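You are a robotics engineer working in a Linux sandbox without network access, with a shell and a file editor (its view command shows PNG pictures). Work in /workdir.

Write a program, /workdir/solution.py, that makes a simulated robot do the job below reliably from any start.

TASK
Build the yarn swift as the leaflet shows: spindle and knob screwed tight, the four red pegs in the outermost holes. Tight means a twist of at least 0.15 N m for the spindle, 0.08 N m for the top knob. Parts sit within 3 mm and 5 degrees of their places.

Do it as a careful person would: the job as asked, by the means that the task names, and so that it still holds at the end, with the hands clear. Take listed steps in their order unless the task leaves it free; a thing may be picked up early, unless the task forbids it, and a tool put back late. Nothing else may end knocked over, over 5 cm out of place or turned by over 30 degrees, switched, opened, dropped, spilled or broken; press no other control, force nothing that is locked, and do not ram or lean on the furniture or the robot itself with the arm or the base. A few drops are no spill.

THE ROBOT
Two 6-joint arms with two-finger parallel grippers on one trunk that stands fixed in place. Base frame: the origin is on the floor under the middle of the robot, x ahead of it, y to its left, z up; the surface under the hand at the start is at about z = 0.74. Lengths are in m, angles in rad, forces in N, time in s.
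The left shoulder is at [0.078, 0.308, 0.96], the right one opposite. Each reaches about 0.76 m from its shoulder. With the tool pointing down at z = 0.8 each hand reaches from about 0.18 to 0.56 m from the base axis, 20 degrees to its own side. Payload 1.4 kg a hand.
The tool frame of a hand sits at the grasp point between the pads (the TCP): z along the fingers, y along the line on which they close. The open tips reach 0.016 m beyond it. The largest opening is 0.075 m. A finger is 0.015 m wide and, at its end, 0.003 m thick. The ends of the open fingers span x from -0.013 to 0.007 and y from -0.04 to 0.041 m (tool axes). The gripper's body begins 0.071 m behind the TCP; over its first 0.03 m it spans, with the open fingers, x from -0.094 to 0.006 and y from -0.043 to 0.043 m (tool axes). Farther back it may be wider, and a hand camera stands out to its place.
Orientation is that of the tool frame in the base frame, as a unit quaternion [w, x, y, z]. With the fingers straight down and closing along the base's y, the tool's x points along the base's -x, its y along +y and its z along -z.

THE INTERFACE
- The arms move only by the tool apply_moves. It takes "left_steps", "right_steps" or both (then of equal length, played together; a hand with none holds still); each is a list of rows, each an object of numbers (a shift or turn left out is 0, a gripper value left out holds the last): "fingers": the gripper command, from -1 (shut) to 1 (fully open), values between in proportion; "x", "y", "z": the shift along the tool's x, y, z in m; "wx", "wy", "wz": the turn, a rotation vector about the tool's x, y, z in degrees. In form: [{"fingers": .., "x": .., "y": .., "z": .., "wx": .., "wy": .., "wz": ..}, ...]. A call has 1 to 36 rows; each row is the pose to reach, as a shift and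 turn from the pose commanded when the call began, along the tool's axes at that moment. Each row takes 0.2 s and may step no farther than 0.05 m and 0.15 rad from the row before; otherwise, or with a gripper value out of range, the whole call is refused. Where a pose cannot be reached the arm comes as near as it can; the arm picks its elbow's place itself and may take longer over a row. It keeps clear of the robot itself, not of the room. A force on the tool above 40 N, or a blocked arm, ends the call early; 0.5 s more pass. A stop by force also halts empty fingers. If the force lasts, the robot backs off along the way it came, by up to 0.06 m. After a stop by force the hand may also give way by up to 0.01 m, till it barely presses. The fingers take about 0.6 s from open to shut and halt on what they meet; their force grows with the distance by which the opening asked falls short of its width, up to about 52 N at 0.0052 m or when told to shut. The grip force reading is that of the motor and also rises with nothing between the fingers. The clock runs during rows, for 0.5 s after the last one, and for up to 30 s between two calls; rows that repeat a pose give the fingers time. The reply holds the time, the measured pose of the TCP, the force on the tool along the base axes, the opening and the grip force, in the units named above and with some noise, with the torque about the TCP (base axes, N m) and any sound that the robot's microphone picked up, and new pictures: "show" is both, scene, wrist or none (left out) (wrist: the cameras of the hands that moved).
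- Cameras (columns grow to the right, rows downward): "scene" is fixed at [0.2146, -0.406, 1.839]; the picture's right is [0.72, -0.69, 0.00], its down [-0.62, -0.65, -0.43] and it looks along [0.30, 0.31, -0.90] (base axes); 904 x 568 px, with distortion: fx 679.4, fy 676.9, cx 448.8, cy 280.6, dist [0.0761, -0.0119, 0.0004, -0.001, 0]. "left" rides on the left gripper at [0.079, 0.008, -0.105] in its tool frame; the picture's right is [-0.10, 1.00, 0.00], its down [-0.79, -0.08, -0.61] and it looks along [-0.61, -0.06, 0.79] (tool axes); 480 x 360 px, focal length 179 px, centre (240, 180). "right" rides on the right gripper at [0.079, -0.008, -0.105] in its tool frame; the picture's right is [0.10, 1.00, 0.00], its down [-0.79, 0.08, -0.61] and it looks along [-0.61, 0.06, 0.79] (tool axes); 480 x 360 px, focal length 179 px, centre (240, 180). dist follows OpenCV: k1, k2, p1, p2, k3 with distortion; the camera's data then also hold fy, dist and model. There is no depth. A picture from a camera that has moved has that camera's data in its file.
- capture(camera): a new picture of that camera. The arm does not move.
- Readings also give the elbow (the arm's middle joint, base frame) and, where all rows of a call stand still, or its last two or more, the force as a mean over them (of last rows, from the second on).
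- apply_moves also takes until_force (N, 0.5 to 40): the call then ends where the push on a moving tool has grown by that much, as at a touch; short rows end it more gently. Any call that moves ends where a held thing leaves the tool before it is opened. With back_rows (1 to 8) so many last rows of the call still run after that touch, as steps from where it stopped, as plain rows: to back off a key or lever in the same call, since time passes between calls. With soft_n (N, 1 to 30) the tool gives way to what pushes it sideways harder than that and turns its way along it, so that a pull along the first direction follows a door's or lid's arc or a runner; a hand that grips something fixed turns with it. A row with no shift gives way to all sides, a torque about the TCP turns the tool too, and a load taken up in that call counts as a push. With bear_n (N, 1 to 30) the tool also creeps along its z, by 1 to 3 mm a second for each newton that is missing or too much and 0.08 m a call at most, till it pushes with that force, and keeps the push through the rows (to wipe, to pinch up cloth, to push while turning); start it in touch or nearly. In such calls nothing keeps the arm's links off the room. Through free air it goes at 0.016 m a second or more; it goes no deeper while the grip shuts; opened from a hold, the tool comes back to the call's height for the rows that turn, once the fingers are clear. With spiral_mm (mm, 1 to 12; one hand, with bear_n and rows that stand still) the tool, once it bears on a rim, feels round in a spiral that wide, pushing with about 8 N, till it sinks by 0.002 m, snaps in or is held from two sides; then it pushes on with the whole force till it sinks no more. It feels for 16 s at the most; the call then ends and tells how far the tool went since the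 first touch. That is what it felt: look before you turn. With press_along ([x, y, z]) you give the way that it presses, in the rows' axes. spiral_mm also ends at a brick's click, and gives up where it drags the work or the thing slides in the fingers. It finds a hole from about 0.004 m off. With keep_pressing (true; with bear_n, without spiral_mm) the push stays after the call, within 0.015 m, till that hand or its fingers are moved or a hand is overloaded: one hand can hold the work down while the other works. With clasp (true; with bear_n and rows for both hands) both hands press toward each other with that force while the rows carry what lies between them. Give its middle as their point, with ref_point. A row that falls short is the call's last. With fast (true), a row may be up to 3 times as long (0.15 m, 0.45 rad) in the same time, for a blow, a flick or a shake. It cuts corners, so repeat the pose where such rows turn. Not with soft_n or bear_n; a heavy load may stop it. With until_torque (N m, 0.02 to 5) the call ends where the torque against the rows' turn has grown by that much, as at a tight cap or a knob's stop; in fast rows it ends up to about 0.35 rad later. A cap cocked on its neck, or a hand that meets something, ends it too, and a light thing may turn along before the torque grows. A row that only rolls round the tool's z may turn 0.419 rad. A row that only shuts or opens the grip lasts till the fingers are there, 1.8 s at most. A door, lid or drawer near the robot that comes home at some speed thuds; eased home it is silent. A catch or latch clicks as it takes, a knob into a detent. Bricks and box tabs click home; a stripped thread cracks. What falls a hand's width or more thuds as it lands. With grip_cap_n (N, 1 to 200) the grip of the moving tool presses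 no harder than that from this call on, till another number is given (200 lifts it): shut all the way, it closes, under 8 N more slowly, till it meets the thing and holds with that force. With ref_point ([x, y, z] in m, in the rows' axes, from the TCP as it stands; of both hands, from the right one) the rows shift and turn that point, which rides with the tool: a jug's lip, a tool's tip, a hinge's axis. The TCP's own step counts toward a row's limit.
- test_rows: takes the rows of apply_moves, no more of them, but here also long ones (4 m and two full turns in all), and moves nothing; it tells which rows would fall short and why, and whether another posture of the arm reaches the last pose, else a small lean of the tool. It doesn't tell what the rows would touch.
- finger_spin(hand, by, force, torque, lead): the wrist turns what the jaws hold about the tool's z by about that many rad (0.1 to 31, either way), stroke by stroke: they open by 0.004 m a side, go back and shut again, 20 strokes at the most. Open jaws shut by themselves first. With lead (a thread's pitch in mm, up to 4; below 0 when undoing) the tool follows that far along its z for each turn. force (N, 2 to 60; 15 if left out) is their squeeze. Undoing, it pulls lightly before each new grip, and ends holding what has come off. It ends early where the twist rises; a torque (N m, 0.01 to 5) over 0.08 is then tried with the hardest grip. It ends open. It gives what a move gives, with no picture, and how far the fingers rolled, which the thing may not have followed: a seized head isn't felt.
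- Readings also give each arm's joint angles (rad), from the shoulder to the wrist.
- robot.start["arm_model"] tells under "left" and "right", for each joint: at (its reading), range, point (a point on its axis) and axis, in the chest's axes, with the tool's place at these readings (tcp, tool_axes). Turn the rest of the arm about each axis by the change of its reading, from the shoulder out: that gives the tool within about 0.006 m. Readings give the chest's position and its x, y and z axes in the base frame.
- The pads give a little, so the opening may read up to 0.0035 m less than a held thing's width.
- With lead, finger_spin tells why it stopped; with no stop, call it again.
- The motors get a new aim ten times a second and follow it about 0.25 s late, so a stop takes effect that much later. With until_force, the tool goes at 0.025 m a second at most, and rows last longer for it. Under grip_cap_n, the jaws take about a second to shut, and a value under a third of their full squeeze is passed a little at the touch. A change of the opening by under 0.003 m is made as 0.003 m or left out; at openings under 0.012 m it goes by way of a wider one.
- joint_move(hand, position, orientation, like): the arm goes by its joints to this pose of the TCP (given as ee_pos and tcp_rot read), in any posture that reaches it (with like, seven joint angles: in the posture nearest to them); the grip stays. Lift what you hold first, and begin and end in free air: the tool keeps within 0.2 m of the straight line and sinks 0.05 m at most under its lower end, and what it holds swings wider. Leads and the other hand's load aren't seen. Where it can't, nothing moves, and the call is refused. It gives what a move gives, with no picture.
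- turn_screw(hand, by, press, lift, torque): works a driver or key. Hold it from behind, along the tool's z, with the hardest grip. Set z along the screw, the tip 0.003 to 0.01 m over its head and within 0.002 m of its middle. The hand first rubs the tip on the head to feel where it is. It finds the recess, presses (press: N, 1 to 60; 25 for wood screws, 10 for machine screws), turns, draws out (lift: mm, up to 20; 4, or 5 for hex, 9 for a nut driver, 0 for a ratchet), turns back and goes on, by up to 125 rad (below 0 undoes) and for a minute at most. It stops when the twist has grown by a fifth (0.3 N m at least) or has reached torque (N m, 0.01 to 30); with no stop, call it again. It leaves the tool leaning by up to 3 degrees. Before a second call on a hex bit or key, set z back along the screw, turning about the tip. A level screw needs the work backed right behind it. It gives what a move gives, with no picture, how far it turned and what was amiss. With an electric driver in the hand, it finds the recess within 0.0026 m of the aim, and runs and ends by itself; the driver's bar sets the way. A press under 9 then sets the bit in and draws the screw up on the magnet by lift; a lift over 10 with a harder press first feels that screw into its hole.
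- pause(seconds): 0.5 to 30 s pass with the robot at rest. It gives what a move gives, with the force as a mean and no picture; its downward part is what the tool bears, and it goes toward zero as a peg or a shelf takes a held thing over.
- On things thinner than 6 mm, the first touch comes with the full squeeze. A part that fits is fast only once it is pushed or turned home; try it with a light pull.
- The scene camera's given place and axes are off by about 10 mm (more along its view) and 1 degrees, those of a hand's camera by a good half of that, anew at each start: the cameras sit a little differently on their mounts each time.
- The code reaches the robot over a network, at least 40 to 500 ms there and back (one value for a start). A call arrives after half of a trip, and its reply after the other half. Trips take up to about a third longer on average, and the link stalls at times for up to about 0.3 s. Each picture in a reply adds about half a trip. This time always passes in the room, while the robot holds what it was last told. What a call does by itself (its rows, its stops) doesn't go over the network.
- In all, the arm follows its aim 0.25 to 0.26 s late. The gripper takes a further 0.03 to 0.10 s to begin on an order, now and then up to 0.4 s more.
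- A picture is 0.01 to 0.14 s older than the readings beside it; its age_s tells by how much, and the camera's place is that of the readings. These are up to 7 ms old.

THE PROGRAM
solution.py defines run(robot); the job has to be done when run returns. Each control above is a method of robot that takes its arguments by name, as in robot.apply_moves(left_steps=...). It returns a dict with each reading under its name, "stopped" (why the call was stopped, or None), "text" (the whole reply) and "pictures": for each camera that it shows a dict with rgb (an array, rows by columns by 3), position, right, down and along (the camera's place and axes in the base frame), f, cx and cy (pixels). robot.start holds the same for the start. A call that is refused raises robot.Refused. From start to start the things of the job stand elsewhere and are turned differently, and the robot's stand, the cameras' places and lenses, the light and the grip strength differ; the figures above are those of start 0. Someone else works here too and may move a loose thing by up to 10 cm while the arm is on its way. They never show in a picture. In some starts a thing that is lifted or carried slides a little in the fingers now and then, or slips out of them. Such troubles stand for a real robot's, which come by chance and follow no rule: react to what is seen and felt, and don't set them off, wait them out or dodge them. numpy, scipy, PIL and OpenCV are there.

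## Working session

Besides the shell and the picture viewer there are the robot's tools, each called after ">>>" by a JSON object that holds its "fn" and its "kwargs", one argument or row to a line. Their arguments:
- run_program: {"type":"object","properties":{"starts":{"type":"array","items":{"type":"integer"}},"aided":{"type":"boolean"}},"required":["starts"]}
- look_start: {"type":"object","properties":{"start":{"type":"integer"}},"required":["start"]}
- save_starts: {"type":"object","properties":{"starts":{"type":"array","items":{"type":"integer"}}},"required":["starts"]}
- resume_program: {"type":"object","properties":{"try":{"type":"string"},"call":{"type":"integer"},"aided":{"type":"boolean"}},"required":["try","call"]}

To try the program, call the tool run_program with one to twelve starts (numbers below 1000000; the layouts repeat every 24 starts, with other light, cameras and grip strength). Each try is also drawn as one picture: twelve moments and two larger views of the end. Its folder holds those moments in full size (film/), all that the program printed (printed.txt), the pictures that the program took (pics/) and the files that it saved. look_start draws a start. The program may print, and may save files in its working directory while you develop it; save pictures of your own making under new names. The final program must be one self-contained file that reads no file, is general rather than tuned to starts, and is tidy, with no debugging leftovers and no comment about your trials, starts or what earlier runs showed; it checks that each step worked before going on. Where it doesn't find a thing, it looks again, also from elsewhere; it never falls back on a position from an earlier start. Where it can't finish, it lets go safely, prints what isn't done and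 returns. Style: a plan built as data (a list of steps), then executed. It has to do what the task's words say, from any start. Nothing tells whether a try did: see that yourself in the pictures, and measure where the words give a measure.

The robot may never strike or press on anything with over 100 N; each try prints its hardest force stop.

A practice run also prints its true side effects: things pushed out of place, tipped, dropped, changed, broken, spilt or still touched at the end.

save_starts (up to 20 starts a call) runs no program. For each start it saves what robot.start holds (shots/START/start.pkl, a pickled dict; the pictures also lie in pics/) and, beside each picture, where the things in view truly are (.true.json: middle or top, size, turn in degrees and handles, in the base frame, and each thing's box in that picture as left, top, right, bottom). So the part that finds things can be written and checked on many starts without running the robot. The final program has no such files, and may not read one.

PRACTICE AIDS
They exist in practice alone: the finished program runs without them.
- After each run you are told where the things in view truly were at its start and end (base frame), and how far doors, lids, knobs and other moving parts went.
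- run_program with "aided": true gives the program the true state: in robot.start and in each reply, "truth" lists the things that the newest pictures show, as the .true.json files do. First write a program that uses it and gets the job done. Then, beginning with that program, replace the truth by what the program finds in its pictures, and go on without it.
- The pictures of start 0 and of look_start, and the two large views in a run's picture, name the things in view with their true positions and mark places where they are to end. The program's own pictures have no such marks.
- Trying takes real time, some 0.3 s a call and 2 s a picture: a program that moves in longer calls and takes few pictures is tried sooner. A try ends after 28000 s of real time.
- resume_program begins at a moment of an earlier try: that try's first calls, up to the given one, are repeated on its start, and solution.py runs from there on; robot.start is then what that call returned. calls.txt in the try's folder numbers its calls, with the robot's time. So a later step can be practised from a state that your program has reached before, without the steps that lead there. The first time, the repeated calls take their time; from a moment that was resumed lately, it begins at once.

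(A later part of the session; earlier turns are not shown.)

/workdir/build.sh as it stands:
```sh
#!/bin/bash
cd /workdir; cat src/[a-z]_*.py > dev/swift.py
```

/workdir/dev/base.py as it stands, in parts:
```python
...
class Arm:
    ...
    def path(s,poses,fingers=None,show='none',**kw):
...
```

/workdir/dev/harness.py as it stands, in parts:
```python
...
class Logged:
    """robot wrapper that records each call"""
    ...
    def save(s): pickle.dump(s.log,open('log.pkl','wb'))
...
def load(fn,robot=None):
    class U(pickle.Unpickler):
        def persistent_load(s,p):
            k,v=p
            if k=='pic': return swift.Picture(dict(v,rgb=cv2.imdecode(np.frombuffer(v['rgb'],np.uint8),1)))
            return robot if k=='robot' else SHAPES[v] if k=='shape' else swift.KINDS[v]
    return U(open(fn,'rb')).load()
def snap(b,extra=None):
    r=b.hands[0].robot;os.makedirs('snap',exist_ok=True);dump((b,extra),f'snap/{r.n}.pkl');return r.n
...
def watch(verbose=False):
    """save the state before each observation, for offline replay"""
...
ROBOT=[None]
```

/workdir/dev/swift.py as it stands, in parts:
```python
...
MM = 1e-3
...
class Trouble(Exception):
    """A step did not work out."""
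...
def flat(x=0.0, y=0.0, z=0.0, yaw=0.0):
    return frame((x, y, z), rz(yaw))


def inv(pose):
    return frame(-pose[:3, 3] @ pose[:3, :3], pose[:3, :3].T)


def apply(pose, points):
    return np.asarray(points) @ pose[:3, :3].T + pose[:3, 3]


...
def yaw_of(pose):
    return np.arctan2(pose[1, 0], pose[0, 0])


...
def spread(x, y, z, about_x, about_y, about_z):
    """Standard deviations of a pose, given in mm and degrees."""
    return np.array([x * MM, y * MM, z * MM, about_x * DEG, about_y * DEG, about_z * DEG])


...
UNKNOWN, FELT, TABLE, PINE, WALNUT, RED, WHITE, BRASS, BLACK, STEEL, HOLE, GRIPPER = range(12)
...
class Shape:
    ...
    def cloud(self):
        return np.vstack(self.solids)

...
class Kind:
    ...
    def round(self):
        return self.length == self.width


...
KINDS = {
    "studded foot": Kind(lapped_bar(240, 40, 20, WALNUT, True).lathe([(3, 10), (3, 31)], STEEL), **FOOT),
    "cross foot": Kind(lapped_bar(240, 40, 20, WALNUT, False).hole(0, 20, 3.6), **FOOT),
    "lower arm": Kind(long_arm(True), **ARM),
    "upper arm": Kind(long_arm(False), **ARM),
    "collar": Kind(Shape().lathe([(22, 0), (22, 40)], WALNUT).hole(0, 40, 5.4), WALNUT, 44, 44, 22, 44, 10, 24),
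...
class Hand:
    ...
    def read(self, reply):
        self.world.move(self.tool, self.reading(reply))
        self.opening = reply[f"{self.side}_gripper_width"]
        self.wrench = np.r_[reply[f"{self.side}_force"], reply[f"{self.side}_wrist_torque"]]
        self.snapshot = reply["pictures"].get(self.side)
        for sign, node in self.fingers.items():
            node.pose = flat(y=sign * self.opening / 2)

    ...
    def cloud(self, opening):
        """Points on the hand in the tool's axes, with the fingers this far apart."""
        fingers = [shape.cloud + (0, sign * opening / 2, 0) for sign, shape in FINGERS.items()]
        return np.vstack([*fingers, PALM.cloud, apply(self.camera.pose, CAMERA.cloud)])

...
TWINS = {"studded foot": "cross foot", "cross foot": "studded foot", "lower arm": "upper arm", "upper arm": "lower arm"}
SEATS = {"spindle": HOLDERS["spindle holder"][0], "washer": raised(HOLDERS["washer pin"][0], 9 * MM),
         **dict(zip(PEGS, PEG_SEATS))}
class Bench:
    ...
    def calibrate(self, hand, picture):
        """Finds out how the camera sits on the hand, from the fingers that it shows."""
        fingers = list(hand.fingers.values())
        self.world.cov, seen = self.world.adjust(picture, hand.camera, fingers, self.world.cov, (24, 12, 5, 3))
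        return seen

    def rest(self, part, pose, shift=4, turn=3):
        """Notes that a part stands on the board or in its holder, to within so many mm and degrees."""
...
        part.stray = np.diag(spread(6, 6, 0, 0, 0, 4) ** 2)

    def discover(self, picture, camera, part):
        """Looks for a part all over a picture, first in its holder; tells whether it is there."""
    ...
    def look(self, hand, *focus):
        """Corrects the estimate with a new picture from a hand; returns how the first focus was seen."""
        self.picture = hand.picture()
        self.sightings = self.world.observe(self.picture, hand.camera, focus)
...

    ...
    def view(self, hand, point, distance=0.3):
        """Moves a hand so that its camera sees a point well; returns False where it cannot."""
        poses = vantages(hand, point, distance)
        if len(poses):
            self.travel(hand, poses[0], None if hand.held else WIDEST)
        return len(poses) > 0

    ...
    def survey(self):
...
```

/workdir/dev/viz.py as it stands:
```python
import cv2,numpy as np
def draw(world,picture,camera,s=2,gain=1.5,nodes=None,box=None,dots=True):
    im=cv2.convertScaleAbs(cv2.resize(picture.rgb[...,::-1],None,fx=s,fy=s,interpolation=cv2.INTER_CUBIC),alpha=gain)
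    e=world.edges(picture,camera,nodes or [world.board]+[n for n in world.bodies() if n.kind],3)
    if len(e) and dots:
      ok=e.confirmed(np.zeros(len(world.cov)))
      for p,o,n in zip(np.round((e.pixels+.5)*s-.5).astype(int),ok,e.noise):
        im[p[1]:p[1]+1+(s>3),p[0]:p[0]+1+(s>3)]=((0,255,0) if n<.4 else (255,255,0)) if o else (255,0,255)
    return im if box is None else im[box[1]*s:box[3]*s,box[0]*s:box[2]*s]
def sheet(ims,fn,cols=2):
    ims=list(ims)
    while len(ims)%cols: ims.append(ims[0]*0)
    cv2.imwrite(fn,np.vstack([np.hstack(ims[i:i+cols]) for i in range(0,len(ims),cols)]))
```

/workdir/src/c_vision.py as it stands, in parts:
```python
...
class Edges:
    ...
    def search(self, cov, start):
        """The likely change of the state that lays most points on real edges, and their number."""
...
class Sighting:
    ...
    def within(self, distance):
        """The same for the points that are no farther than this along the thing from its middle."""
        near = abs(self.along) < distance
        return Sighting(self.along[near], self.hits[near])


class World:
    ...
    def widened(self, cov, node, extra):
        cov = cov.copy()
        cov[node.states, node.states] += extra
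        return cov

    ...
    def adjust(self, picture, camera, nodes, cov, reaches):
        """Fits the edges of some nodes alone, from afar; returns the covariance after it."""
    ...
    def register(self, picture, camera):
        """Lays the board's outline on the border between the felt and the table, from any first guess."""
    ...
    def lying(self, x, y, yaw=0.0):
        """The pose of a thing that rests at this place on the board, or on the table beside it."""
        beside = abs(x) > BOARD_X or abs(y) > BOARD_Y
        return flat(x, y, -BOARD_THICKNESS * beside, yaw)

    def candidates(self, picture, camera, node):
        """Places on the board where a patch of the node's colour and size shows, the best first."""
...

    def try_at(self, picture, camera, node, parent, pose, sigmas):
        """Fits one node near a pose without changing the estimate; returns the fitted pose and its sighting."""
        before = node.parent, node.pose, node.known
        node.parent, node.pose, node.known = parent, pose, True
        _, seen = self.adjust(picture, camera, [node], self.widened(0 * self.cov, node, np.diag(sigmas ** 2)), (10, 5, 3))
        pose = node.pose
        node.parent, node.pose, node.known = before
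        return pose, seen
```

```bash
cd /workdir && cat src/d_hands.py src/e_planning.py src/f_bench.py dev/harness.py
```

```text
# ---------------------------------------------------------------------------------------------
# Hands
# ---------------------------------------------------------------------------------------------

WIDEST = 0.075
FRICTION = np.array([3, 12, 6, 4, 4, 4]) * 1e-3     # how far each joint trails its command
STIFFNESS = np.array([80, 80, 80, 10, 10, 10])      # N m for each radian by which it trails
ROW = ("x", "y", "z", "wx", "wy", "wz")


def eased(count):
    """Shares of a way that begins and ends slowly."""
    shares = np.arange(1, count + 1) / count
    return shares * shares * (3 - 2 * shares)


def raised(pose, height):
    return flat(z=height) @ pose


def line(start, end, shares):
    turn = twist(inv(start) @ end)[3:]
    return np.array([frame(start[:3, 3] + share * (end - start)[:3, 3],
                           start[:3, :3] @ cv2.Rodrigues(share * turn)[0]) for share in shares])


class Hand:
    """An arm with its gripper and camera. Poses are true ones, as far as the world estimate knows."""

    def __init__(self, robot, world, side):
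        self.robot, self.world, self.side = robot, world, side
        sign = SIDES[side]
        along = unit(np.array([-0.6084, -0.06 * sign, 0.7913]))
        down = unit(np.cross(along, [-0.0977 * sign, 0.9952, 0]))
        mount = frame((0.0795, 0.0075 * sign, -0.105), np.c_[np.cross(down, along), down, along])
        self.stand = world.add(Node("stand", world.trunk, flat(0.011, 0, -0.004)), spread(10, 5, 4, 0.4, 0.4, 0.1))
        self.tool = world.add(Tool(side, self.stand, self.reading(robot.start)), np.r_[Tool.OFFSETS, Tool.WOBBLE])
        self.camera = world.add(Node("camera", self.tool, mount, CAMERA), spread(6, 6, 6, 0.35, 0.35, 0.35))
        self.fingers = {sign: world.add(Node("finger", self.tool, np.eye(4), FINGERS[sign])) for sign in FINGERS}
        self.aim = self.command = self.tool.angles
        self.held = None
        self.read(robot.start)

    @property
    def pose(self):
        return self.tool.world()

    def reading(self, reply):
        w, *xyz = reply[f"{self.side}_tcp_rot"]
        return backward(self.side, frame(reply[f"{self.side}_ee_pos"], Rotation.from_quat([*xyz, w]).as_matrix()))

    def read(self, reply):
        self.world.move(self.tool, self.reading(reply))
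        self.opening = reply[f"{self.side}_gripper_width"]
        self.wrench = np.r_[reply[f"{self.side}_force"], reply[f"{self.side}_wrist_torque"]]
        self.snapshot = reply["pictures"].get(self.side)
        for sign, node in self.fingers.items():
            node.pose = flat(y=sign * self.opening / 2)

    def angles(self, poses):
        """The joint readings at which the tool truly has these poses."""
        return backward(self.side, inv(self.stand.world()) @ poses) - self.tool.offsets()

    def pose_at(self, angles):
        return self.stand.world() @ forward(self.side, angles + self.tool.offsets())[0]

    def cloud(self, opening):
        """Points on the hand in the tool's axes, with the fingers this far apart."""
        fingers = [shape.cloud + (0, sign * opening / 2, 0) for sign, shape in FINGERS.items()]
        return np.vstack([*fingers, PALM.cloud, apply(self.camera.pose, CAMERA.cloud)])

    def bias(self, point, force, torque=(0, 0, 0)):
        """How far the joints must be told beyond where they are to exert a wrench at a point."""
        screws = adjoint(self.stand.world()) @ self.tool.screws
        return np.r_[force, np.cross(point, force) + torque] @ screws / STIFFNESS

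    def send(self, commands, opening=None, **options):
        """Plays joint commands as rows, with as many rows between them as the step limits ask for."""
        path = [self.command]
        for command in commands:
            step = twist(inv(forward(self.side, path[-1])[0]) @ forward(self.side, command)[0])
            count = 1 + int(max(np.linalg.norm(step[:3]) / 0.045, np.linalg.norm(step[3:]) / 0.14))
            path += list(np.linspace(path[-1], command, count + 1)[1:])
        path = np.clip(path[1:], LOWEST + 0.003, HIGHEST - 0.003)
        grip = {} if opening is None else {"fingers": float(np.clip(2 * opening / WIDEST - 1, -1, 1))}
        for chunk in np.array_split(path, 1 + (len(path) - 1) // 36):
            origin = inv(forward(self.side, self.command)[0])
            steps = [twist(origin @ forward(self.side, angles)[0]) / np.repeat([1, DEG], 3) for angles in chunk]
            rows = [dict(zip(ROW, step.tolist()), **grip) for step in steps]
            reply = self.robot.apply_moves(**{f"{self.side}_steps": rows}, **options)
            self.command = chunk[-1]
            self.read(reply)
            if reply["stopped"] or "out of reach" in reply["text"]:
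                self.anchor()
                raise Trouble(f"the {self.side} arm was stopped: {reply['stopped'] or 'out of reach'}")

    def anchor(self):
        """Sets the command to where the arm is, after a stop has left it unknown."""
        self.aim = self.command = np.clip(self.tool.angles, LOWEST + 0.01, HIGHEST - 0.01)
        pose = forward(self.side, self.command)[0]
        orientation = np.roll(Rotation.from_matrix(pose[:3, :3]).as_quat(), 1).tolist()
        self.read(self.robot.joint_move(hand=self.side, position=pose[:3, 3].tolist(), orientation=orientation))

    def follow(self, path, bias=0, **options):
        """Goes through joint angles, leading each joint by its friction in the way that it has to go."""
        at, commands = self.tool.angles, []
        for angles in path:
            ahead = angles - at
            commands.append(angles + FRICTION * np.tanh(ahead / 0.001) + bias)
            at = angles - np.clip(ahead, -0.001, 0.001)
        self.aim = path[-1]
        self.send(commands + commands[-1:], **options)

    def glide(self, pose, speed=0.1, **options):
        """Goes straight to a pose."""
        way = twist(inv(self.pose) @ pose)
        count = 2 + int(max(np.linalg.norm(way[:3]) / speed, np.linalg.norm(way[3:]) / (5 * speed)) / 0.2)
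        self.follow(self.angles(line(self.pose, pose, eased(count))), **options)

    def grip(self, opening, **options):
        self.send([self.command] * 2, opening, **options)

    def picture(self):
        data, self.snapshot = self.snapshot, None
        return Picture(data or self.robot.capture(camera=self.side)["pictures"][self.side])

# ---------------------------------------------------------------------------------------------
# Planning
# ---------------------------------------------------------------------------------------------

LEANS = np.arange(0, 41, 5) * DEG
PLAY = 0.018    # how much wider than a part the fingers open for it


class Terrain:
    """The height of the things on the table, each widened by a margin."""
    CELL, CORNER, SIZE = 0.002, np.array([-0.5, -0.85]), np.array([500, 850])

    def __init__(self, world, margin, without=()):
        solids = KEEP_OUT.solids + [apply(node.world(), solid) for node in world.bodies() for solid in node.shape.solids
                                    if node.under(world.board) and not any(map(node.under, without))]
        heights = np.full(self.SIZE, -BOARD_THICKNESS, np.float32)
        for solid in sorted(solids, key=lambda points: points[:, 2].max()):
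            cv2.fillConvexPoly(heights, cv2.convexHull(self.cells(solid)[:, ::-1].copy()), float(solid[:, 2].max()))
        size = 2 * round(margin / self.CELL) + 1
        self.heights = cv2.dilate(heights, cv2.getStructuringElement(cv2.MORPH_ELLIPSE, (size, size)))

    def cells(self, points):
        return np.clip(np.round((points[..., :2] - self.CORNER) / self.CELL), 0, self.SIZE - 1).astype(np.int32)

    def clearance(self, poses, cloud):
        """How high the lowest point of a cloud is over the terrain, for each of its poses."""
        points = cloud @ np.swapaxes(poses[..., :3, :3], -1, -2) + poses[..., None, :3, 3]
        cells = self.cells(points)
        return (points[..., 2] - self.heights[cells[..., 0], cells[..., 1]]).min(-1)


def outward(hand, point):
    """The heading from a hand's shoulder to a point."""
    x, y, _ = point - apply(hand.stand.world(), shoulder(hand.side))
    return np.arctan2(y, x)


def leaning_out(hand, pose):
    """The joint angles for a pose, with the tool leaned outward as far as its reach asks for."""
    heading = rz(outward(hand, pose[:3, 3]))
    angles = hand.angles(np.array([frame(pose[:3, 3], heading @ ry(-lean) @ heading.T @ pose[:3, :3])
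                                   for lean in np.arange(0, 45, 1.5) * DEG]))
    return angles[np.argmax(np.minimum(slack(angles), 0.03))]


def way_to(hand, goal):
    """Joint angles that lead a hand and its load up, across and down to a pose, as low as is safe."""
    terrain, start, cloud = Terrain(hand.world, 0.012), hand.pose, hand.cloud(max(hand.opening, 0.06))
    if hand.held:
        cloud = np.vstack([hand.cloud(hand.opening), apply(hand.held.pose, hand.held.shape.cloud)])
    for height in np.arange(min(start[2, 3], goal[2, 3]), 0.32, 0.012):
        tops = [raised(pose, max(height - pose[2, 3], 0)) for pose in (start, goal)]
        up, over = (leaning_out(hand, pose) for pose in tops)
        across = up + np.outer(eased(3 + int(abs(over - up).max() / 0.075)), over - up)
        if terrain.clearance(np.array([hand.pose_at(angles) for angles in [up, *across]]), cloud).min() > 0.012:
            break
    else:
        raise Trouble(f"the {hand.side} hand has no free way")
    rise, fall = ([leaning_out(hand, pose) for pose in line(a, b, eased(3 + int(abs(b - a)[2, 3] / 0.02)))]
                  if abs(b - a)[2, 3] > MM else [] for a, b in ((start, tops[0]), (tops[1], goal)))
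    return [*rise, *across, *fall]


def vantages(hand, point, distance):
    """Poses from which a hand's camera sees a point in front of the fingers, the easiest first."""
    sight = np.array([-np.sin(0.35), 0, np.cos(0.35)]) * distance + hand.camera.pose[:3, 3]
    axes = [pointing(outward(hand, point) + turn * DEG, lean * DEG) for turn in (0, 35, -35) for lean in range(-5, 45, 5)]
    poses = np.array([frame(point - rotation @ sight, rotation) for rotation in axes])
    free = Terrain(hand.world, 0.012).clearance(poses, hand.cloud(WIDEST)) > 0.02
    return poses[free & (slack(hand.angles(poses)) > 0.06)]


def holding(kind, lean, offset):
    """The tool's pose in the frame of a part that it holds."""
    height = kind.tips + 16 * np.cos(lean) + 6 * np.sin(lean)
    waist = max(kind.waist, kind.tips + 6 * np.sin(lean) + 2)
    return frame(np.array([offset - (height - waist) * np.tan(lean), 0, height]) * MM, pointing(0, lean))


def turns(kind):
    """The turns about its own z that leave a part the same."""
    return np.array([flat(yaw=yaw * DEG) for yaw in range(0, 360, 10 if kind.round else 180)])


class Room:
    """Rates tool poses by how freely a hand stands there and at some height over them."""

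    def __init__(self, world, without=()):
        self.tight, self.wide = (Terrain(world, margin, without) for margin in (0.003, 0.009))

    def strain(self, hand, poses, opening, rise):
        angles = hand.angles(np.stack([poses, raised(poses, rise)]))
        spare = slack(angles).min(0)
        strain = np.where(spare > 0.04, 0.25 * angles[0, ..., 5] ** 2 + 0.05 / np.maximum(spare, 0.04), np.inf)
        near = poses[spare > 0.04]
        strain[spare > 0.04] += (np.where(self.tight.clearance(near, hand.cloud(opening)) > -2.5 * MM, 0, np.inf)
                                 + (self.wide.clearance(near, hand.cloud(opening)[-PALM.cloud.size // 3:]) < 0.008))
        return strain


@dataclass
class Carry:
    """Which hand takes a part, the tool's poses where it takes it and puts it, and how hard that is."""
    strain: float = np.inf
    hand: Hand = None
    take: np.ndarray = None
    put: np.ndarray = None


def best_carry(hands, kind, start, goal, rise, rooms):
    """The easiest way for one hand to take a part at start and put it at goal, coming down from rise."""
    ways = list(product(LEANS, kind.offsets))
    holds = np.array([holding(kind, *way) for way in ways])
    awkward = np.array([(lean / (22 * DEG)) ** 2 + (offset / 70) ** 2 + 0.3 * (offset < 0) for lean, offset in ways])
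    takes, puts = (pose @ turns(kind) @ holds[:, None] for pose in (start, goal))
    best = Carry()
    for hand in hands:
        taking = rooms[0].strain(hand, takes, kind.girth * MM + PLAY, 0.04)
        putting = rooms[1].strain(hand, puts, kind.girth * MM + PLAY / 2, rise)
        strains = awkward + taking.min(1) + putting.min(1)
        way = strains.argmin()
        if strains[way] < best.strain:
            best = Carry(strains[way], hand, takes[way, taking[way].argmin()], puts[way, putting[way].argmin()])
    return best

# ---------------------------------------------------------------------------------------------
# Looking and finding
# ---------------------------------------------------------------------------------------------

PEGS = [f"peg {number}" for number in (1, 2, 3, 4)]
TWINS = {"studded foot": "cross foot", "cross foot": "studded foot", "lower arm": "upper arm", "upper arm": "lower arm"}
SEATS = {"spindle": HOLDERS["spindle holder"][0], "washer": raised(HOLDERS["washer pin"][0], 9 * MM),
         **dict(zip(PEGS, PEG_SEATS))}


class Bench:
    """The two hands and the parts, and the ways to find the parts and to keep them in sight."""

    def __init__(self, robot):
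        self.world = World()
        self.hands = [Hand(robot, self.world, side) for side in ("right", "left")]
        kinds = {name: kind for name, kind in KINDS.items() if name != "peg"} | dict.fromkeys(PEGS, KINDS["peg"])
        self.parts = {name: self.world.add(Node(name, self.world.board, np.eye(4), kind=kind), np.zeros(6))
                      for name, kind in kinds.items()}
        for part in self.parts.values():
            part.known = False

    def calibrate(self, hand, picture):
        """Finds out how the camera sits on the hand, from the fingers that it shows."""
        fingers = list(hand.fingers.values())
        self.world.cov, seen = self.world.adjust(picture, hand.camera, fingers, self.world.cov, (24, 12, 5, 3))
        return seen

    def rest(self, part, pose, shift=4, turn=3):
        """Notes that a part stands on the board or in its holder, to within so many mm and degrees."""
        self.world.reset(part, self.world.board, pose, spread(shift, shift, 0.03, 0.02, 0.02, turn))
        part.stray = np.diag(spread(6, 6, 0, 0, 0, 4) ** 2)

    def discover(self, picture, camera, part):
        """Looks for a part all over a picture, first in its holder; tells whether it is there."""
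        world, found = self.world, []
        sigmas = spread(5, 5, 0.3, 0, 0, 0 if part.kind.round else 3)
        if part.name in SEATS:
            _, seen = world.try_at(picture, camera, part, world.board, SEATS[part.name], sigmas / 3)
            if seen.count >= 30 and seen.share > 0.5:
                self.rest(part, SEATS[part.name], 0.7)
                return True
            if seen.count < 30 or part.kind.material == STEEL:
                return False
        for guess in world.candidates(picture, camera, part):
            pose, seen = world.try_at(picture, camera, part, world.board, guess, sigmas)
            if seen.count >= 35 and seen.share > 0.7 and not self.is_twin(picture, camera, part, pose, seen):
                found.append((seen.score, pose))
        if found:
            self.rest(part, max(found, key=lambda entry: entry[0])[1])
        return bool(found)

    def is_twin(self, picture, camera, part, pose, seen):
        """Whether the bar at this pose may as well be the other bar of its pair."""
        twin = self.parts.get(TWINS.get(part.name))
        if twin is None or twin.known:
            return False
        rival = self.world.try_at(picture, camera, twin, self.world.board, pose, spread(1, 1, 0.3, 0, 0, 0.5))[1]
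        return rival.score > seen.score - 12

    def look(self, hand, *focus):
        """Corrects the estimate with a new picture from a hand; returns how the first focus was seen."""
        self.picture = hand.picture()
        self.sightings = self.world.observe(self.picture, hand.camera, focus)
        return self.sightings[focus[0]] if focus else None

    def other(self, hand):
        return self.hands[1 - self.hands.index(hand)]

    def park(self, hand):
        pose = frame((0.26, 0.46 * SIDES[hand.side], 0.97), pointing(0.6 * SIDES[hand.side], 0.1))
        angles = backward(hand.side, pose)
        if abs(angles - hand.tool.angles).max() > 0.05:
            hand.follow(way_to(hand, hand.pose_at(angles)))

    def travel(self, hand, pose, opening=None):
        """Takes a hand over everything to a pose, with the other hand out of its way."""
        self.park(self.other(hand))
        hand.follow(way_to(hand, pose), opening=opening, show="wrist")

    def view(self, hand, point, distance=0.3):
        """Moves a hand so that its camera sees a point well; returns False where it cannot."""
        poses = vantages(hand, point, distance)
        if len(poses):
            self.travel(hand, poses[0], None if hand.held else WIDEST)
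        return len(poses) > 0

    def search(self, hand):
        """Looks for all the parts that are not known yet in a new picture."""
        self.look(hand)
        found = [part for part in self.parts.values() if not part.known and self.discover(self.picture, hand.camera, part)]
        for part in found:
            self.world.cov, _ = self.world.adjust(self.picture, hand.camera, [part], self.world.cov, (3,))

    def survey(self):
        for hand in self.hands:
            picture = hand.picture()
            self.calibrate(hand, picture)
            if hand is self.hands[0]:
                self.world.register(picture, hand.camera)
        for hand, spots in zip(self.hands[::-1], ([(0.07, 0.25), (-0.04, 0.08)], [(0.0, -0.3), (0.02, -0.14)])):
            for spot in spots:
                if self.view(hand, np.r_[spot, 0]):
                    if spot == spots[0]:
                        self.world.register(hand.picture(), hand.camera)
                    self.search(hand)
import pickle,time,sys,os,cv2
import numpy as np
import swift
from viz import draw
np.set_printoptions(precision=2,suppress=True,linewidth=200)
class Logged:
    """robot wrapper that records each call"""
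    def __init__(s,robot,n0=0):
        s.robot=robot;s.start=robot.start;s.Refused=robot.Refused;s.log=[];s.n=n0;s.last=robot.start;s.things=[]
        s.note(robot.start)
    def note(s,r):
        if r.get('truth'): s.things=r['truth']
    def __getattr__(s,name):
        if name.startswith('__'): raise AttributeError(name)
        f=getattr(s.robot,name)
        def call(**kw):
            r=f(**kw);s.n+=1;s.log.append((s.n,name,kw,{k:v for k,v in r.items() if k!='pictures'}));s.note(r)
            if name!='capture':
                s.last=r
                ex=[l for l in r['text'].split('\n') if l and not (':' in l and l.split(':')[0] in r)]
                if ex or r['stopped']: print(f'   [{s.n}]',name,r['stopped'],ex)
            return r
        return call
    def save(s): pickle.dump(s.log,open('log.pkl','wb'))
SHAPES={**{k:v.shape for k,v in swift.KINDS.items()},**{k:v[1] for k,v in swift.HOLDERS.items()},'board':swift.BOARD,'table':swift.TABLE_TOP,'palm':swift.PALM,'cam':swift.CAMERA,'f1':swift.FINGERS[1],'f-1':swift.FINGERS[-1]}
class P(pickle.Pickler):
    def persistent_id(s,o):
        if isinstance(o,Logged): return ('robot','')
        if isinstance(o,swift.Shape): return ('shape',next(k for k,v in SHAPES.items() if v is o))
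        if isinstance(o,swift.Kind): return ('kind',next(k for k,v in swift.KINDS.items() if v is o))
        if isinstance(o,swift.Picture): return ('pic',dict(rgb=cv2.imencode('.png',o.rgb.astype(np.uint8))[1].tobytes(),f=o.focal,cx=o.centre[0]+.5,cy=o.centre[1]+.5))
def dump(o,fn):
    with open(fn,'wb') as f: P(f).dump(o)
def load(fn,robot=None):
    class U(pickle.Unpickler):
        def persistent_load(s,p):
            k,v=p
            if k=='pic': return swift.Picture(dict(v,rgb=cv2.imdecode(np.frombuffer(v['rgb'],np.uint8),1)))
            return robot if k=='robot' else SHAPES[v] if k=='shape' else swift.KINDS[v]
    return U(open(fn,'rb')).load()
def snap(b,extra=None):
    r=b.hands[0].robot;os.makedirs('snap',exist_ok=True);dump((b,extra),f'snap/{r.n}.pkl');return r.n
def resume(robot,run,n):
    r=Logged(robot,n);b,extra=load(f'/workdir/runs/{run}/snap/{n}.pkl',r);return r,b,extra
def watch(verbose=False):
    """save the state before each observation, for offline replay"""
    orig=swift.World.observe;os.makedirs('obs',exist_ok=True)
    def observe(W,pic,cam,focus=()):
        n=ROBOT[0].n;dump((W,pic,cam,focus),f'obs/{n:04d}.pkl')
        before=cam.parent.world();seen=orig(W,pic,cam,focus)
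        tot=sum(v.count for v in seen.values()) or 1
        if verbose: print(f'   look[{n}] all {sum(v.count*v.share for v in seen.values())/tot:.2f} tool',(swift.twist(swift.inv(before)@cam.parent.world())*1e3).round(1),*[f'{k.name} {v.count} {v.share:.2f}'+' STRAYED'*v.strayed for k,v in seen.items() if k in focus or v.strayed])
        return seen
    swift.World.observe=observe
ROBOT=[None]
```

View /workdir/start0/pics/000_scene.png

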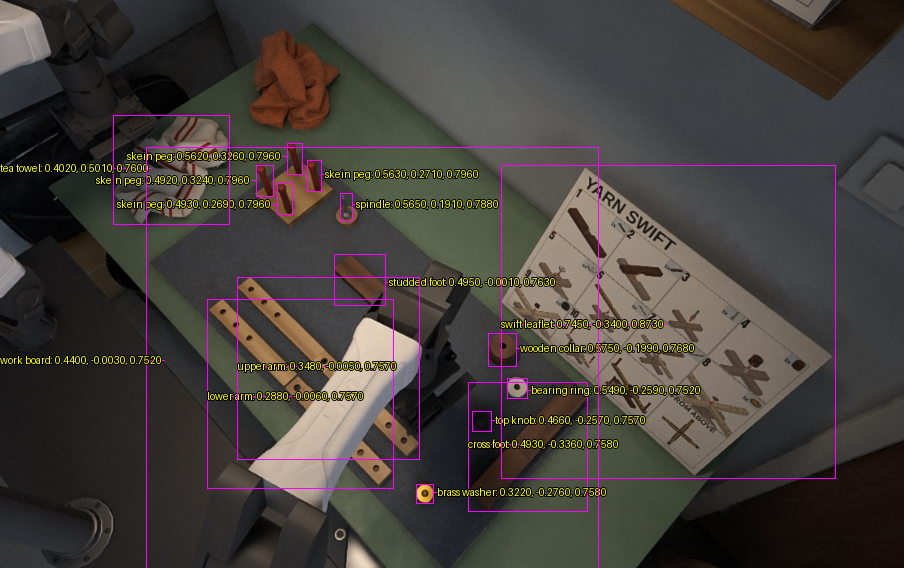

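```bash
cd /workdir && cat solution.py && cat dev/show.py dev/truth.py tmp/t7.py tmp/t8.py && ls runs && python3 -c "
import json;d=json.load(open('shots/0/pics/000_scene.true.json'));print(json.dumps(d)[:3500])"
```

```text
import sys; sys.path.insert(0,'/workdir/dev')
from swift import *
from harness import *
def run(robot):
    robot=ROBOT[0]=Logged(robot);watch(True);b=Bench(robot);W=b.world
    try:
        b.survey();print([k for k,n in b.parts.items() if not n.known]);print('snap',snap(b))
        h=b.hands[0];out=[]
        for lean,xy in ((0,(-.025,-.17)),(20,(-.02,-.05))):
            p=np.r_[xy,0];G=frame(p+[0,0,(16*np.cos(lean*DEG)+6*np.sin(lean*DEG))*MM],pointing(outward(h,p),lean*DEG))
            b.travel(h,raised(G,.04),0.03);b.look(h);h.glide(raised(G,.008),show='wrist');b.look(h)
            for z in (4,2,0,-2,-4,-6,-9,-12,-16,-20,-10,0,6):
                h.glide(raised(G,z*MM));e=(h.pose-G)[:3,3]*1e3;print(z,e,'lag',(h.command-h.tool.angles)*1e3,h.wrench)
                out.append((h.command,h.tool.angles,h.wrench))
                if z in(-2,-20): b.look(h);print('    seen',(h.pose-G)[:3,3]*1e3)
            for F in (2,4,8,12,0):
                h.follow([h.angles(G)]*3,bias=h.bias(G[:3,3],[0,0,-F]));print('F',F,(h.pose-G)[:3,3]*1e3,'lag',(h.command-h.tool.angles)*1e3,h.wrench)
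                out.append((h.command,h.tool.angles,h.wrench))
            h.glide(raised(G,.04))
        pickle.dump(out,open('out.pkl','wb'))
    finally: robot.save()
"""show.py run n1 n2 ... [-s scale] [-b x0,y0,x1,y1]: replays observations and draws them"""
import sys,glob; sys.path.insert(0,'/workdir/dev')
from harness import *
from swift import *
from viz import *
import argparse
a=argparse.ArgumentParser();a.add_argument('run');a.add_argument('n',nargs='+',type=int);a.add_argument('-s',type=int,default=1);a.add_argument('-b');a.add_argument('-c',type=int,default=3);a.add_argument('-raw',action='store_true');a.add_argument('-pre',action='store_true');a.add_argument('-g',type=float,default=1.5);a=a.parse_args()
d=glob.glob(f'/workdir/runs/{a.run}*')[0];ims=[]
have=sorted(int(f[-8:-4]) for f in glob.glob(d+'/obs/*.pkl'))
for n in a.n:
    n=min(have,key=lambda k:abs(k-n));W,pic,cam,focus=load(f'{d}/obs/{n:04d}.pkl')
    if not a.pre:
        seen=W.observe(pic,cam,focus);print(n,{k.name:(v.count,round(float(v.share),2))+('S',)*v.strayed for k,v in seen.items() if v.count>25})
    box=a.b and list(map(int,a.b.split(',')))
    im=draw(W,pic,cam,a.s,a.g,nodes=[W.table] if a.raw else [W.board,*W.holders]+[k for k in W.bodies() if k.kind],box=box,dots=not a.raw).copy()
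    cv2.putText(im,str(n),(4,16),0,.55,(0,255,255),1);ims.append(im)
sheet(ims,'/workdir/tmp/w.png',min(a.c,len(ims)))
import json,glob,numpy as np
def truth(s):
    d={}
    for f in sorted(glob.glob(f'/workdir/shots/{s%24}/pics/*.true.json')):
        for t in json.load(open(f))['things']:
            d[t['name'] if t['name']!='skein peg' else ('peg',*t['centre'][:2])]=t
    return d
if __name__=='__main__':
  for s in range(24):
    d=truth(s);u=d['upper arm'];f=d['studded foot'];b=d.get('work board',{'centre':[f['centre'][0]-.055,f['centre'][1]],'yaw':None})
    c=np.array(b['centre'][:2]);R=lambda k:(np.array(d[k]['centre'][:2])-c).round(3).tolist() if k in d else None
    print(s,c,b['yaw'],'foot',R('studded foot'),f['yaw'],'up',R('upper arm'),u['yaw'],'knob',R('top knob'),'wash',R('brass washer'),'towel',R('tea towel'), *([R('wooden collar'),R('bearing ring'),R('cross foot'),R('lower arm')] if s>20 else []))
import sys,glob; sys.path.insert(0,'/workdir/dev')
from harness import *
from swift import *
run=glob.glob(f'runs/{sys.argv[1]}*')[0]
for n in map(int,sys.argv[2:]):
    W,pic,cam,focus=load(f'{run}/obs/{n:04d}.pkl');W.observe(pic,cam,focus);print('--',n)
    for p in W.nodes:
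        if p.kind and not p.known and p.name not in SEATS:
            for g in W.candidates(pic,cam,p):
                pose,seen=W.try_at(pic,cam,p,W.board,g,spread(5,5,.3,0,0,0 if p.kind.round else 3))
                if seen.share>.55 or p.name=='knob':print(p.name,(pose[:3,3]*1e3).round(),round(yaw_of(pose)/DEG),seen.count,round(seen.share,2),round(seen.score))
import sys,glob; sys.path.insert(0,'/workdir/dev')
from harness import *
from swift import *
from truth import truth
from viz import *
class R: pass
def test(b,pic,cam,s):
    W=b.world;T=truth(s);f=T['studded foot'];B=flat(*f['centre'][:2],.748,(f['yaw']+90)*DEG)@flat(-.055);out=[]
    for k in TWINS:
        t=T[k];p=b.parts[k];tw=b.parts[TWINS[k]];p.known=tw.known=False
        pose,seen=W.try_at(pic,cam,p,W.board,W.lying(*apply(inv(B),t['centre'])[:2],t['yaw']*DEG-yaw_of(B)),spread(5,5,1.5,.7,.7,2))
        if seen.count<30: continue
        a,c=(W.try_at(pic,cam,n,W.board,pose,spread(.3,.3,.3,.1,.1,.1))[1].within(p.kind.width*MM/2+.004) for n in (p,tw))
        out.append(f'{k[:3]} {seen.count} {seen.share:.2f} sp{np.ptp(seen.along)/p.kind.length*1e3:.1f} [{a.count} {a.share:.2f}|{c.count} {c.share:.2f}]')
    print(s,*out)
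for s in range(0,24,2):
    r=R();r.start=pickle.load(open(f'shots/{s}/start.pkl','rb'));b=Bench(r);W=b.world;h=b.hands[0];pic=h.picture();b.calibrate(h,pic);W.register(pic,h.camera);W.observe(pic,h.camera)
    test(b,pic,h.camera,s)
for s in (0,21):
    L=pickle.load(open(f'runs/009_start{s}/log.pkl','rb'));robot=R();robot.start=L[0][2]
    b=Bench(robot);W=b.world;H={h.side:h for h in b.hands}
    for h in H.values():
        pic=h.picture();b.calibrate(h,pic)
        if h.side=='right': W.register(pic,h.camera)
    for name,kw,r in L[1:]:
        for h in H.values(): h.read(r)
        for side in r['pictures']:
            h=H[side];pic=h.picture();W.register(pic,h.camera);W.observe(pic,h.camera);test(b,pic,h.camera,s)
003_start19
004_start0
005_start1
005_start8
005_start9
006_start8
007_start8
008_start8
008_start9
009_start0
009_start14
009_start21
009_start5
010_start8
{"time_s": 0.0, "things": [{"name": "studded foot", "centre": [0.495, -0.001, 0.763], "size": [0.24, 0.04, 0.031], "yaw": -89.0, "tilt": 0, "foot_top_z": [0.748, 0.779], "box": [334, 254, 385, 305]}, {"name": "cross foot", "centre": [0.493, -0.336, 0.758], "size": [0.24, 0.04, 0.02], "yaw": 1.0, "tilt": 0, "foot_top_z": [0.748, 0.768], "box": [468, 382, 587, 511]}, {"name": "wooden collar", "centre": [0.575, -0.199, 0.768], "size": [0.044, 0.044, 0.04], "yaw": -89.0, "tilt": 0, "foot_top_z": [0.748, 0.788], "box": [488, 333, 516, 366]}, {"name": "bearing ring", "centre": [0.549, -0.259, 0.752], "size": [0.034, 0.034, 0.008], "yaw": 30.0, "tilt": 0, "foot_top_z": [0.748, 0.756], "box": [507, 378, 527, 398]}, {"name": "lower arm", "centre": [0.288, -0.006, 0.757], "size": [0.42, 0.028, 0.018], "yaw": -89.0, "tilt": 0, "foot_top_z": [0.748, 0.766], "box": [207, 299, 393, 488]}, {"name": "upper arm", "centre":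 [0.348, -0.005, 0.757], "size": [0.42, 0.028, 0.018], "yaw": -89.0, "tilt": 0, "foot_top_z": [0.748, 0.766], "box": [237, 277, 419, 459]}, {"name": "brass washer", "centre": [0.322, -0.276, 0.758], "size": [0.027, 0.027, 0.003], "yaw": -89.0, "tilt": 0, "foot_top_z": [0.757, 0.76], "box": [416, 484, 433, 503]}, {"name": "skein peg", "centre": [0.562, 0.326, 0.796], "size": [0.014, 0.014, 0.096], "yaw": -89.0, "tilt": 0, "foot_top_z": [0.748, 0.844], "box": [287, 143, 302, 174]}, {"name": "skein peg", "centre": [0.492, 0.324, 0.796], "size": [0.014, 0.014, 0.096], "yaw": -89.0, "tilt": 0, "foot_top_z": [0.748, 0.844], "box": [256, 165, 273, 196]}, {"name": "skein peg", "centre": [0.563, 0.271, 0.796], "size": [0.014, 0.014, 0.096], "yaw": -89.0, "tilt": 0, "foot_top_z": [0.748, 0.844], "box": [307, 160, 321, 191]}, {"name": "skein peg", "centre": [0.493, 0.269, 0.796], "size": [0.014, 0.014, 0.096], "yaw": -89.0, "tilt": 0, "foot_top_z": [0.748, 0.844], "box": [277, 183, 292, 214]}, {"name": "spindle", "centre": [0.565, 0.191, 0.788], "size": [0.02, 0.02, 0.08], "yaw": -89.0, "tilt": 0, "foot_top_z": [0.748, 0.828], "box": [340, 193, 352, 220]}, {"name": "top knob", "centre": [0.466, -0.257, 0.757], "size": [0.03, 0.03, 0.019], "yaw": -89.0, "tilt": 0, "foot_top_z": [0.748, 0.767], "box": [472, 411, 491, 431]}, {"name": "tea towel", "centre": [0.402, 0.501, 0.76], "corners": [[0.481, 0.608, 0.742], [0.291, 0.536, 0.744], [0.348, 0.399, 0.752], [0.508, 0.473, 0.767]], "top_z": 0.797, "own_corners": [[0.445, 0.488, 0.741], [0.481, 0.608, 0.742], [0.404, 0.588, 0.742], [0.287, 0.444, 0.741]], "lies_open": 0.24, "box": [113, 115, 229, 224]}, {"name": "work board", "centre": [0.44, -0.003, 0.752], "size": [0.74, 0.36, 0.025], "yaw": -89.0, "tilt": 0, "foot_top_z": [0.74, 0.765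], "box": [146, 147, 598, 573]}, {"name": "swift leaflet", "centre": [0.745, -0.34, 0.873], "size": [0.42, 0.193, 0.265], "yaw": -90.0, "tilt": 0, "foot_top_z": [0.74, 1.005], "box": [501, 165, 835, 478]}]}
```

```bash
cd /workdir && python3 - <<'E'
import re
p='src/f_bench.py';s=open(p).read()
a=s.index('    def discover(');b=s.index('    def look(')
s=s[:a]+'''    def discover(self, picture, camera, part):
        """Looks for a part all over a picture, first in its holder; tells whether it is there."""
        world, found = self.world, []
        sigmas = spread(5, 5, 1.5, 0.7, 0.7, 0 if part.kind.round else 3)
        if part.name in SEATS:
            _, seen = world.try_at(picture, camera, part, world.board, SEATS[part.name], sigmas / 3)
            if seen.count >= 30 and seen.share > 0.5:
                self.rest(part, SEATS[part.name], 0.7)
                return True
            if seen.count < 30 or part.kind.material == STEEL:
                return False
        for guess in world.candidates(picture, camera, part):
            pose, seen = world.try_at(picture, camera, part, world.board, guess, sigmas)
            if seen.count >= 25 and seen.share > 0.68 and (part.kind.round or self.is_bar(picture, camera, part, pose, seen)):
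                found.append((seen.score, world.lying(*pose[:2, 3], yaw_of(pose))))
        if found:
            self.rest(part, max(found, key=lambda entry: entry[0])[1])
        return bool(found)

    def is_bar(self, picture, camera, part, pose, seen):
        """Whether enough of a bar shows, and its middle looks like its own rather than its twin's."""
        kind, world = part.kind, self.world
        if seen.share < 0.75 or np.ptp(seen.along) < 0.7 * kind.length * MM:
            return False
        own, other = (world.try_at(picture, camera, part, world.board, pose, spread(0.3, 0.3, 0.3, 0.1, 0.1, 0.1), shape)[1]
                      .within((kind.width / 2 + 4) * MM) for shape in (kind.shape, KINDS[TWINS[part.name]].shape))
        return own.count >= 15 and own.share > other.share + 0.2

'''+s[b:]
a=s.index('    def survey(')
s=s[:a]+'''    def survey(self):
        """Finds out how the cameras sit and where the board is, and then finds all the parts."""
        for hand in self.hands:
            picture = hand.picture()
            self.calibrate(hand, picture)
            if hand is self.hands[0]:
                self.world.register(picture, hand.camera)
        for hand, corner in zip(self.hands, ((0.0, -0.3), (-0.02, 0.28))):
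            self.view(hand, np.r_[corner, 0], 0.33)
            self.world.register(hand.picture(), hand.camera)
            self.search(hand)
        self.find()

    def find(self, near=None):
        """Looks over the board from one place after another till all the parts are known."""
        spots = sorted(LOOKOUTS, key=lambda spot: np.hypot(*(spot - near[:2]))) if near is not None else LOOKOUTS
        for spot in spots:
            if all(part.known for part in self.parts.values()):
                return
            hand = self.hands[int(apply(inv(self.world.trunk.world()), np.r_[spot, 0])[1] > 0)]
            if self.view(hand, np.r_[spot, 0], 0.26):
                self.search(hand)
        missing = [name for name, part in self.parts.items() if not part.known]
        if missing:
            raise Trouble("not found: " + ", ".join(missing))
'''
s=s.replace('''

class Bench:''','''
LOOKOUTS = np.array([(0.0, 0.0), (0.06, -0.2), (-0.08, 0.0), (0.09, 0.26), (0.07, -0.36), (-0.1, -0.25),
                     (0.13, -0.08), (-0.1, 0.2), (0.12, 0.08), (-0.06, -0.4)])


class Bench:''').replace("PEG_SEATS))}\n\nLOOK","PEG_SEATS))}\nLOOK")
open(p,'w').write(s)
p='src/c_vision.py';s=open(p).read()
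a=s.index('    def try_at(')
s=s[:a]+'''    def try_at(self, picture, camera, node, parent, pose, sigmas, shape=None):
        """Fits one node near a pose without changing the estimate; returns the fitted pose and its sighting."""
        before = node.parent, node.pose, node.known, node.shape
        node.parent, node.pose, node.known, node.shape = parent, pose, True, shape or node.shape
        _, seen = self.adjust(picture, camera, [node], self.widened(0 * self.cov, node, np.diag(sigmas ** 2)), (10, 5, 3))
        pose = node.pose
        node.parent, node.pose, node.known, node.shape = before
        return pose, seen

'''
open(p,'w').write(s)
E
cat >> dev/harness.py <<'E'
NAMES={'collar':'wooden collar','ring':'bearing ring','washer':'brass washer','knob':'top knob'}
def errors(b,names=None):
    """estimate minus truth, board frame, mm"""
    import swift as S
    r=b.hands[0].robot;T=getattr(r,'seen',{})
    if 'work board' not in T: return ''
    t=T['work board'][0];B=S.flat(*t['centre'][:2],.748,(t['yaw']+90)*S.DEG);out=[]
    for k,p in b.parts.items():
        if not p.known or names and k not in names: continue
        c=(p.shape.cloud.min(0)+p.shape.cloud.max(0))/2;c=S.apply(p.world(),c)
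        L=T.get('skein peg' if k.startswith('peg') else NAMES.get(k,k))
        if L:
            e=min((c-S.apply(S.inv(B),t['centre']) for t in L),key=np.linalg.norm)*1e3;out.append(f'{k[:5]} {e.round().astype(int).tolist()}')
    return ' '.join(out)
def _note(s,r):
    if r.get('truth'):
        tr=r['truth'];tr=tr['things'] if isinstance(tr,dict) else tr
        s.things=tr;d={}
        for t in tr: d.setdefault(t['name'],[]).append(t)
        s.__dict__.setdefault('seen',{}).update(d)
Logged.note=_note
E
cat > solution.py <<'E'
import sys; sys.path.insert(0,'/workdir/dev')
from swift import *
from harness import *
def run(robot):
    robot=ROBOT[0]=Logged(robot);watch(False);b=Bench(robot);W=b.world
    try:
        b.survey();print('snap',snap(b))
    except Trouble as e: print(e)
    finally: robot.save();print(robot.n,errors(b))
E
./build.sh
```

```text
(no output)
```

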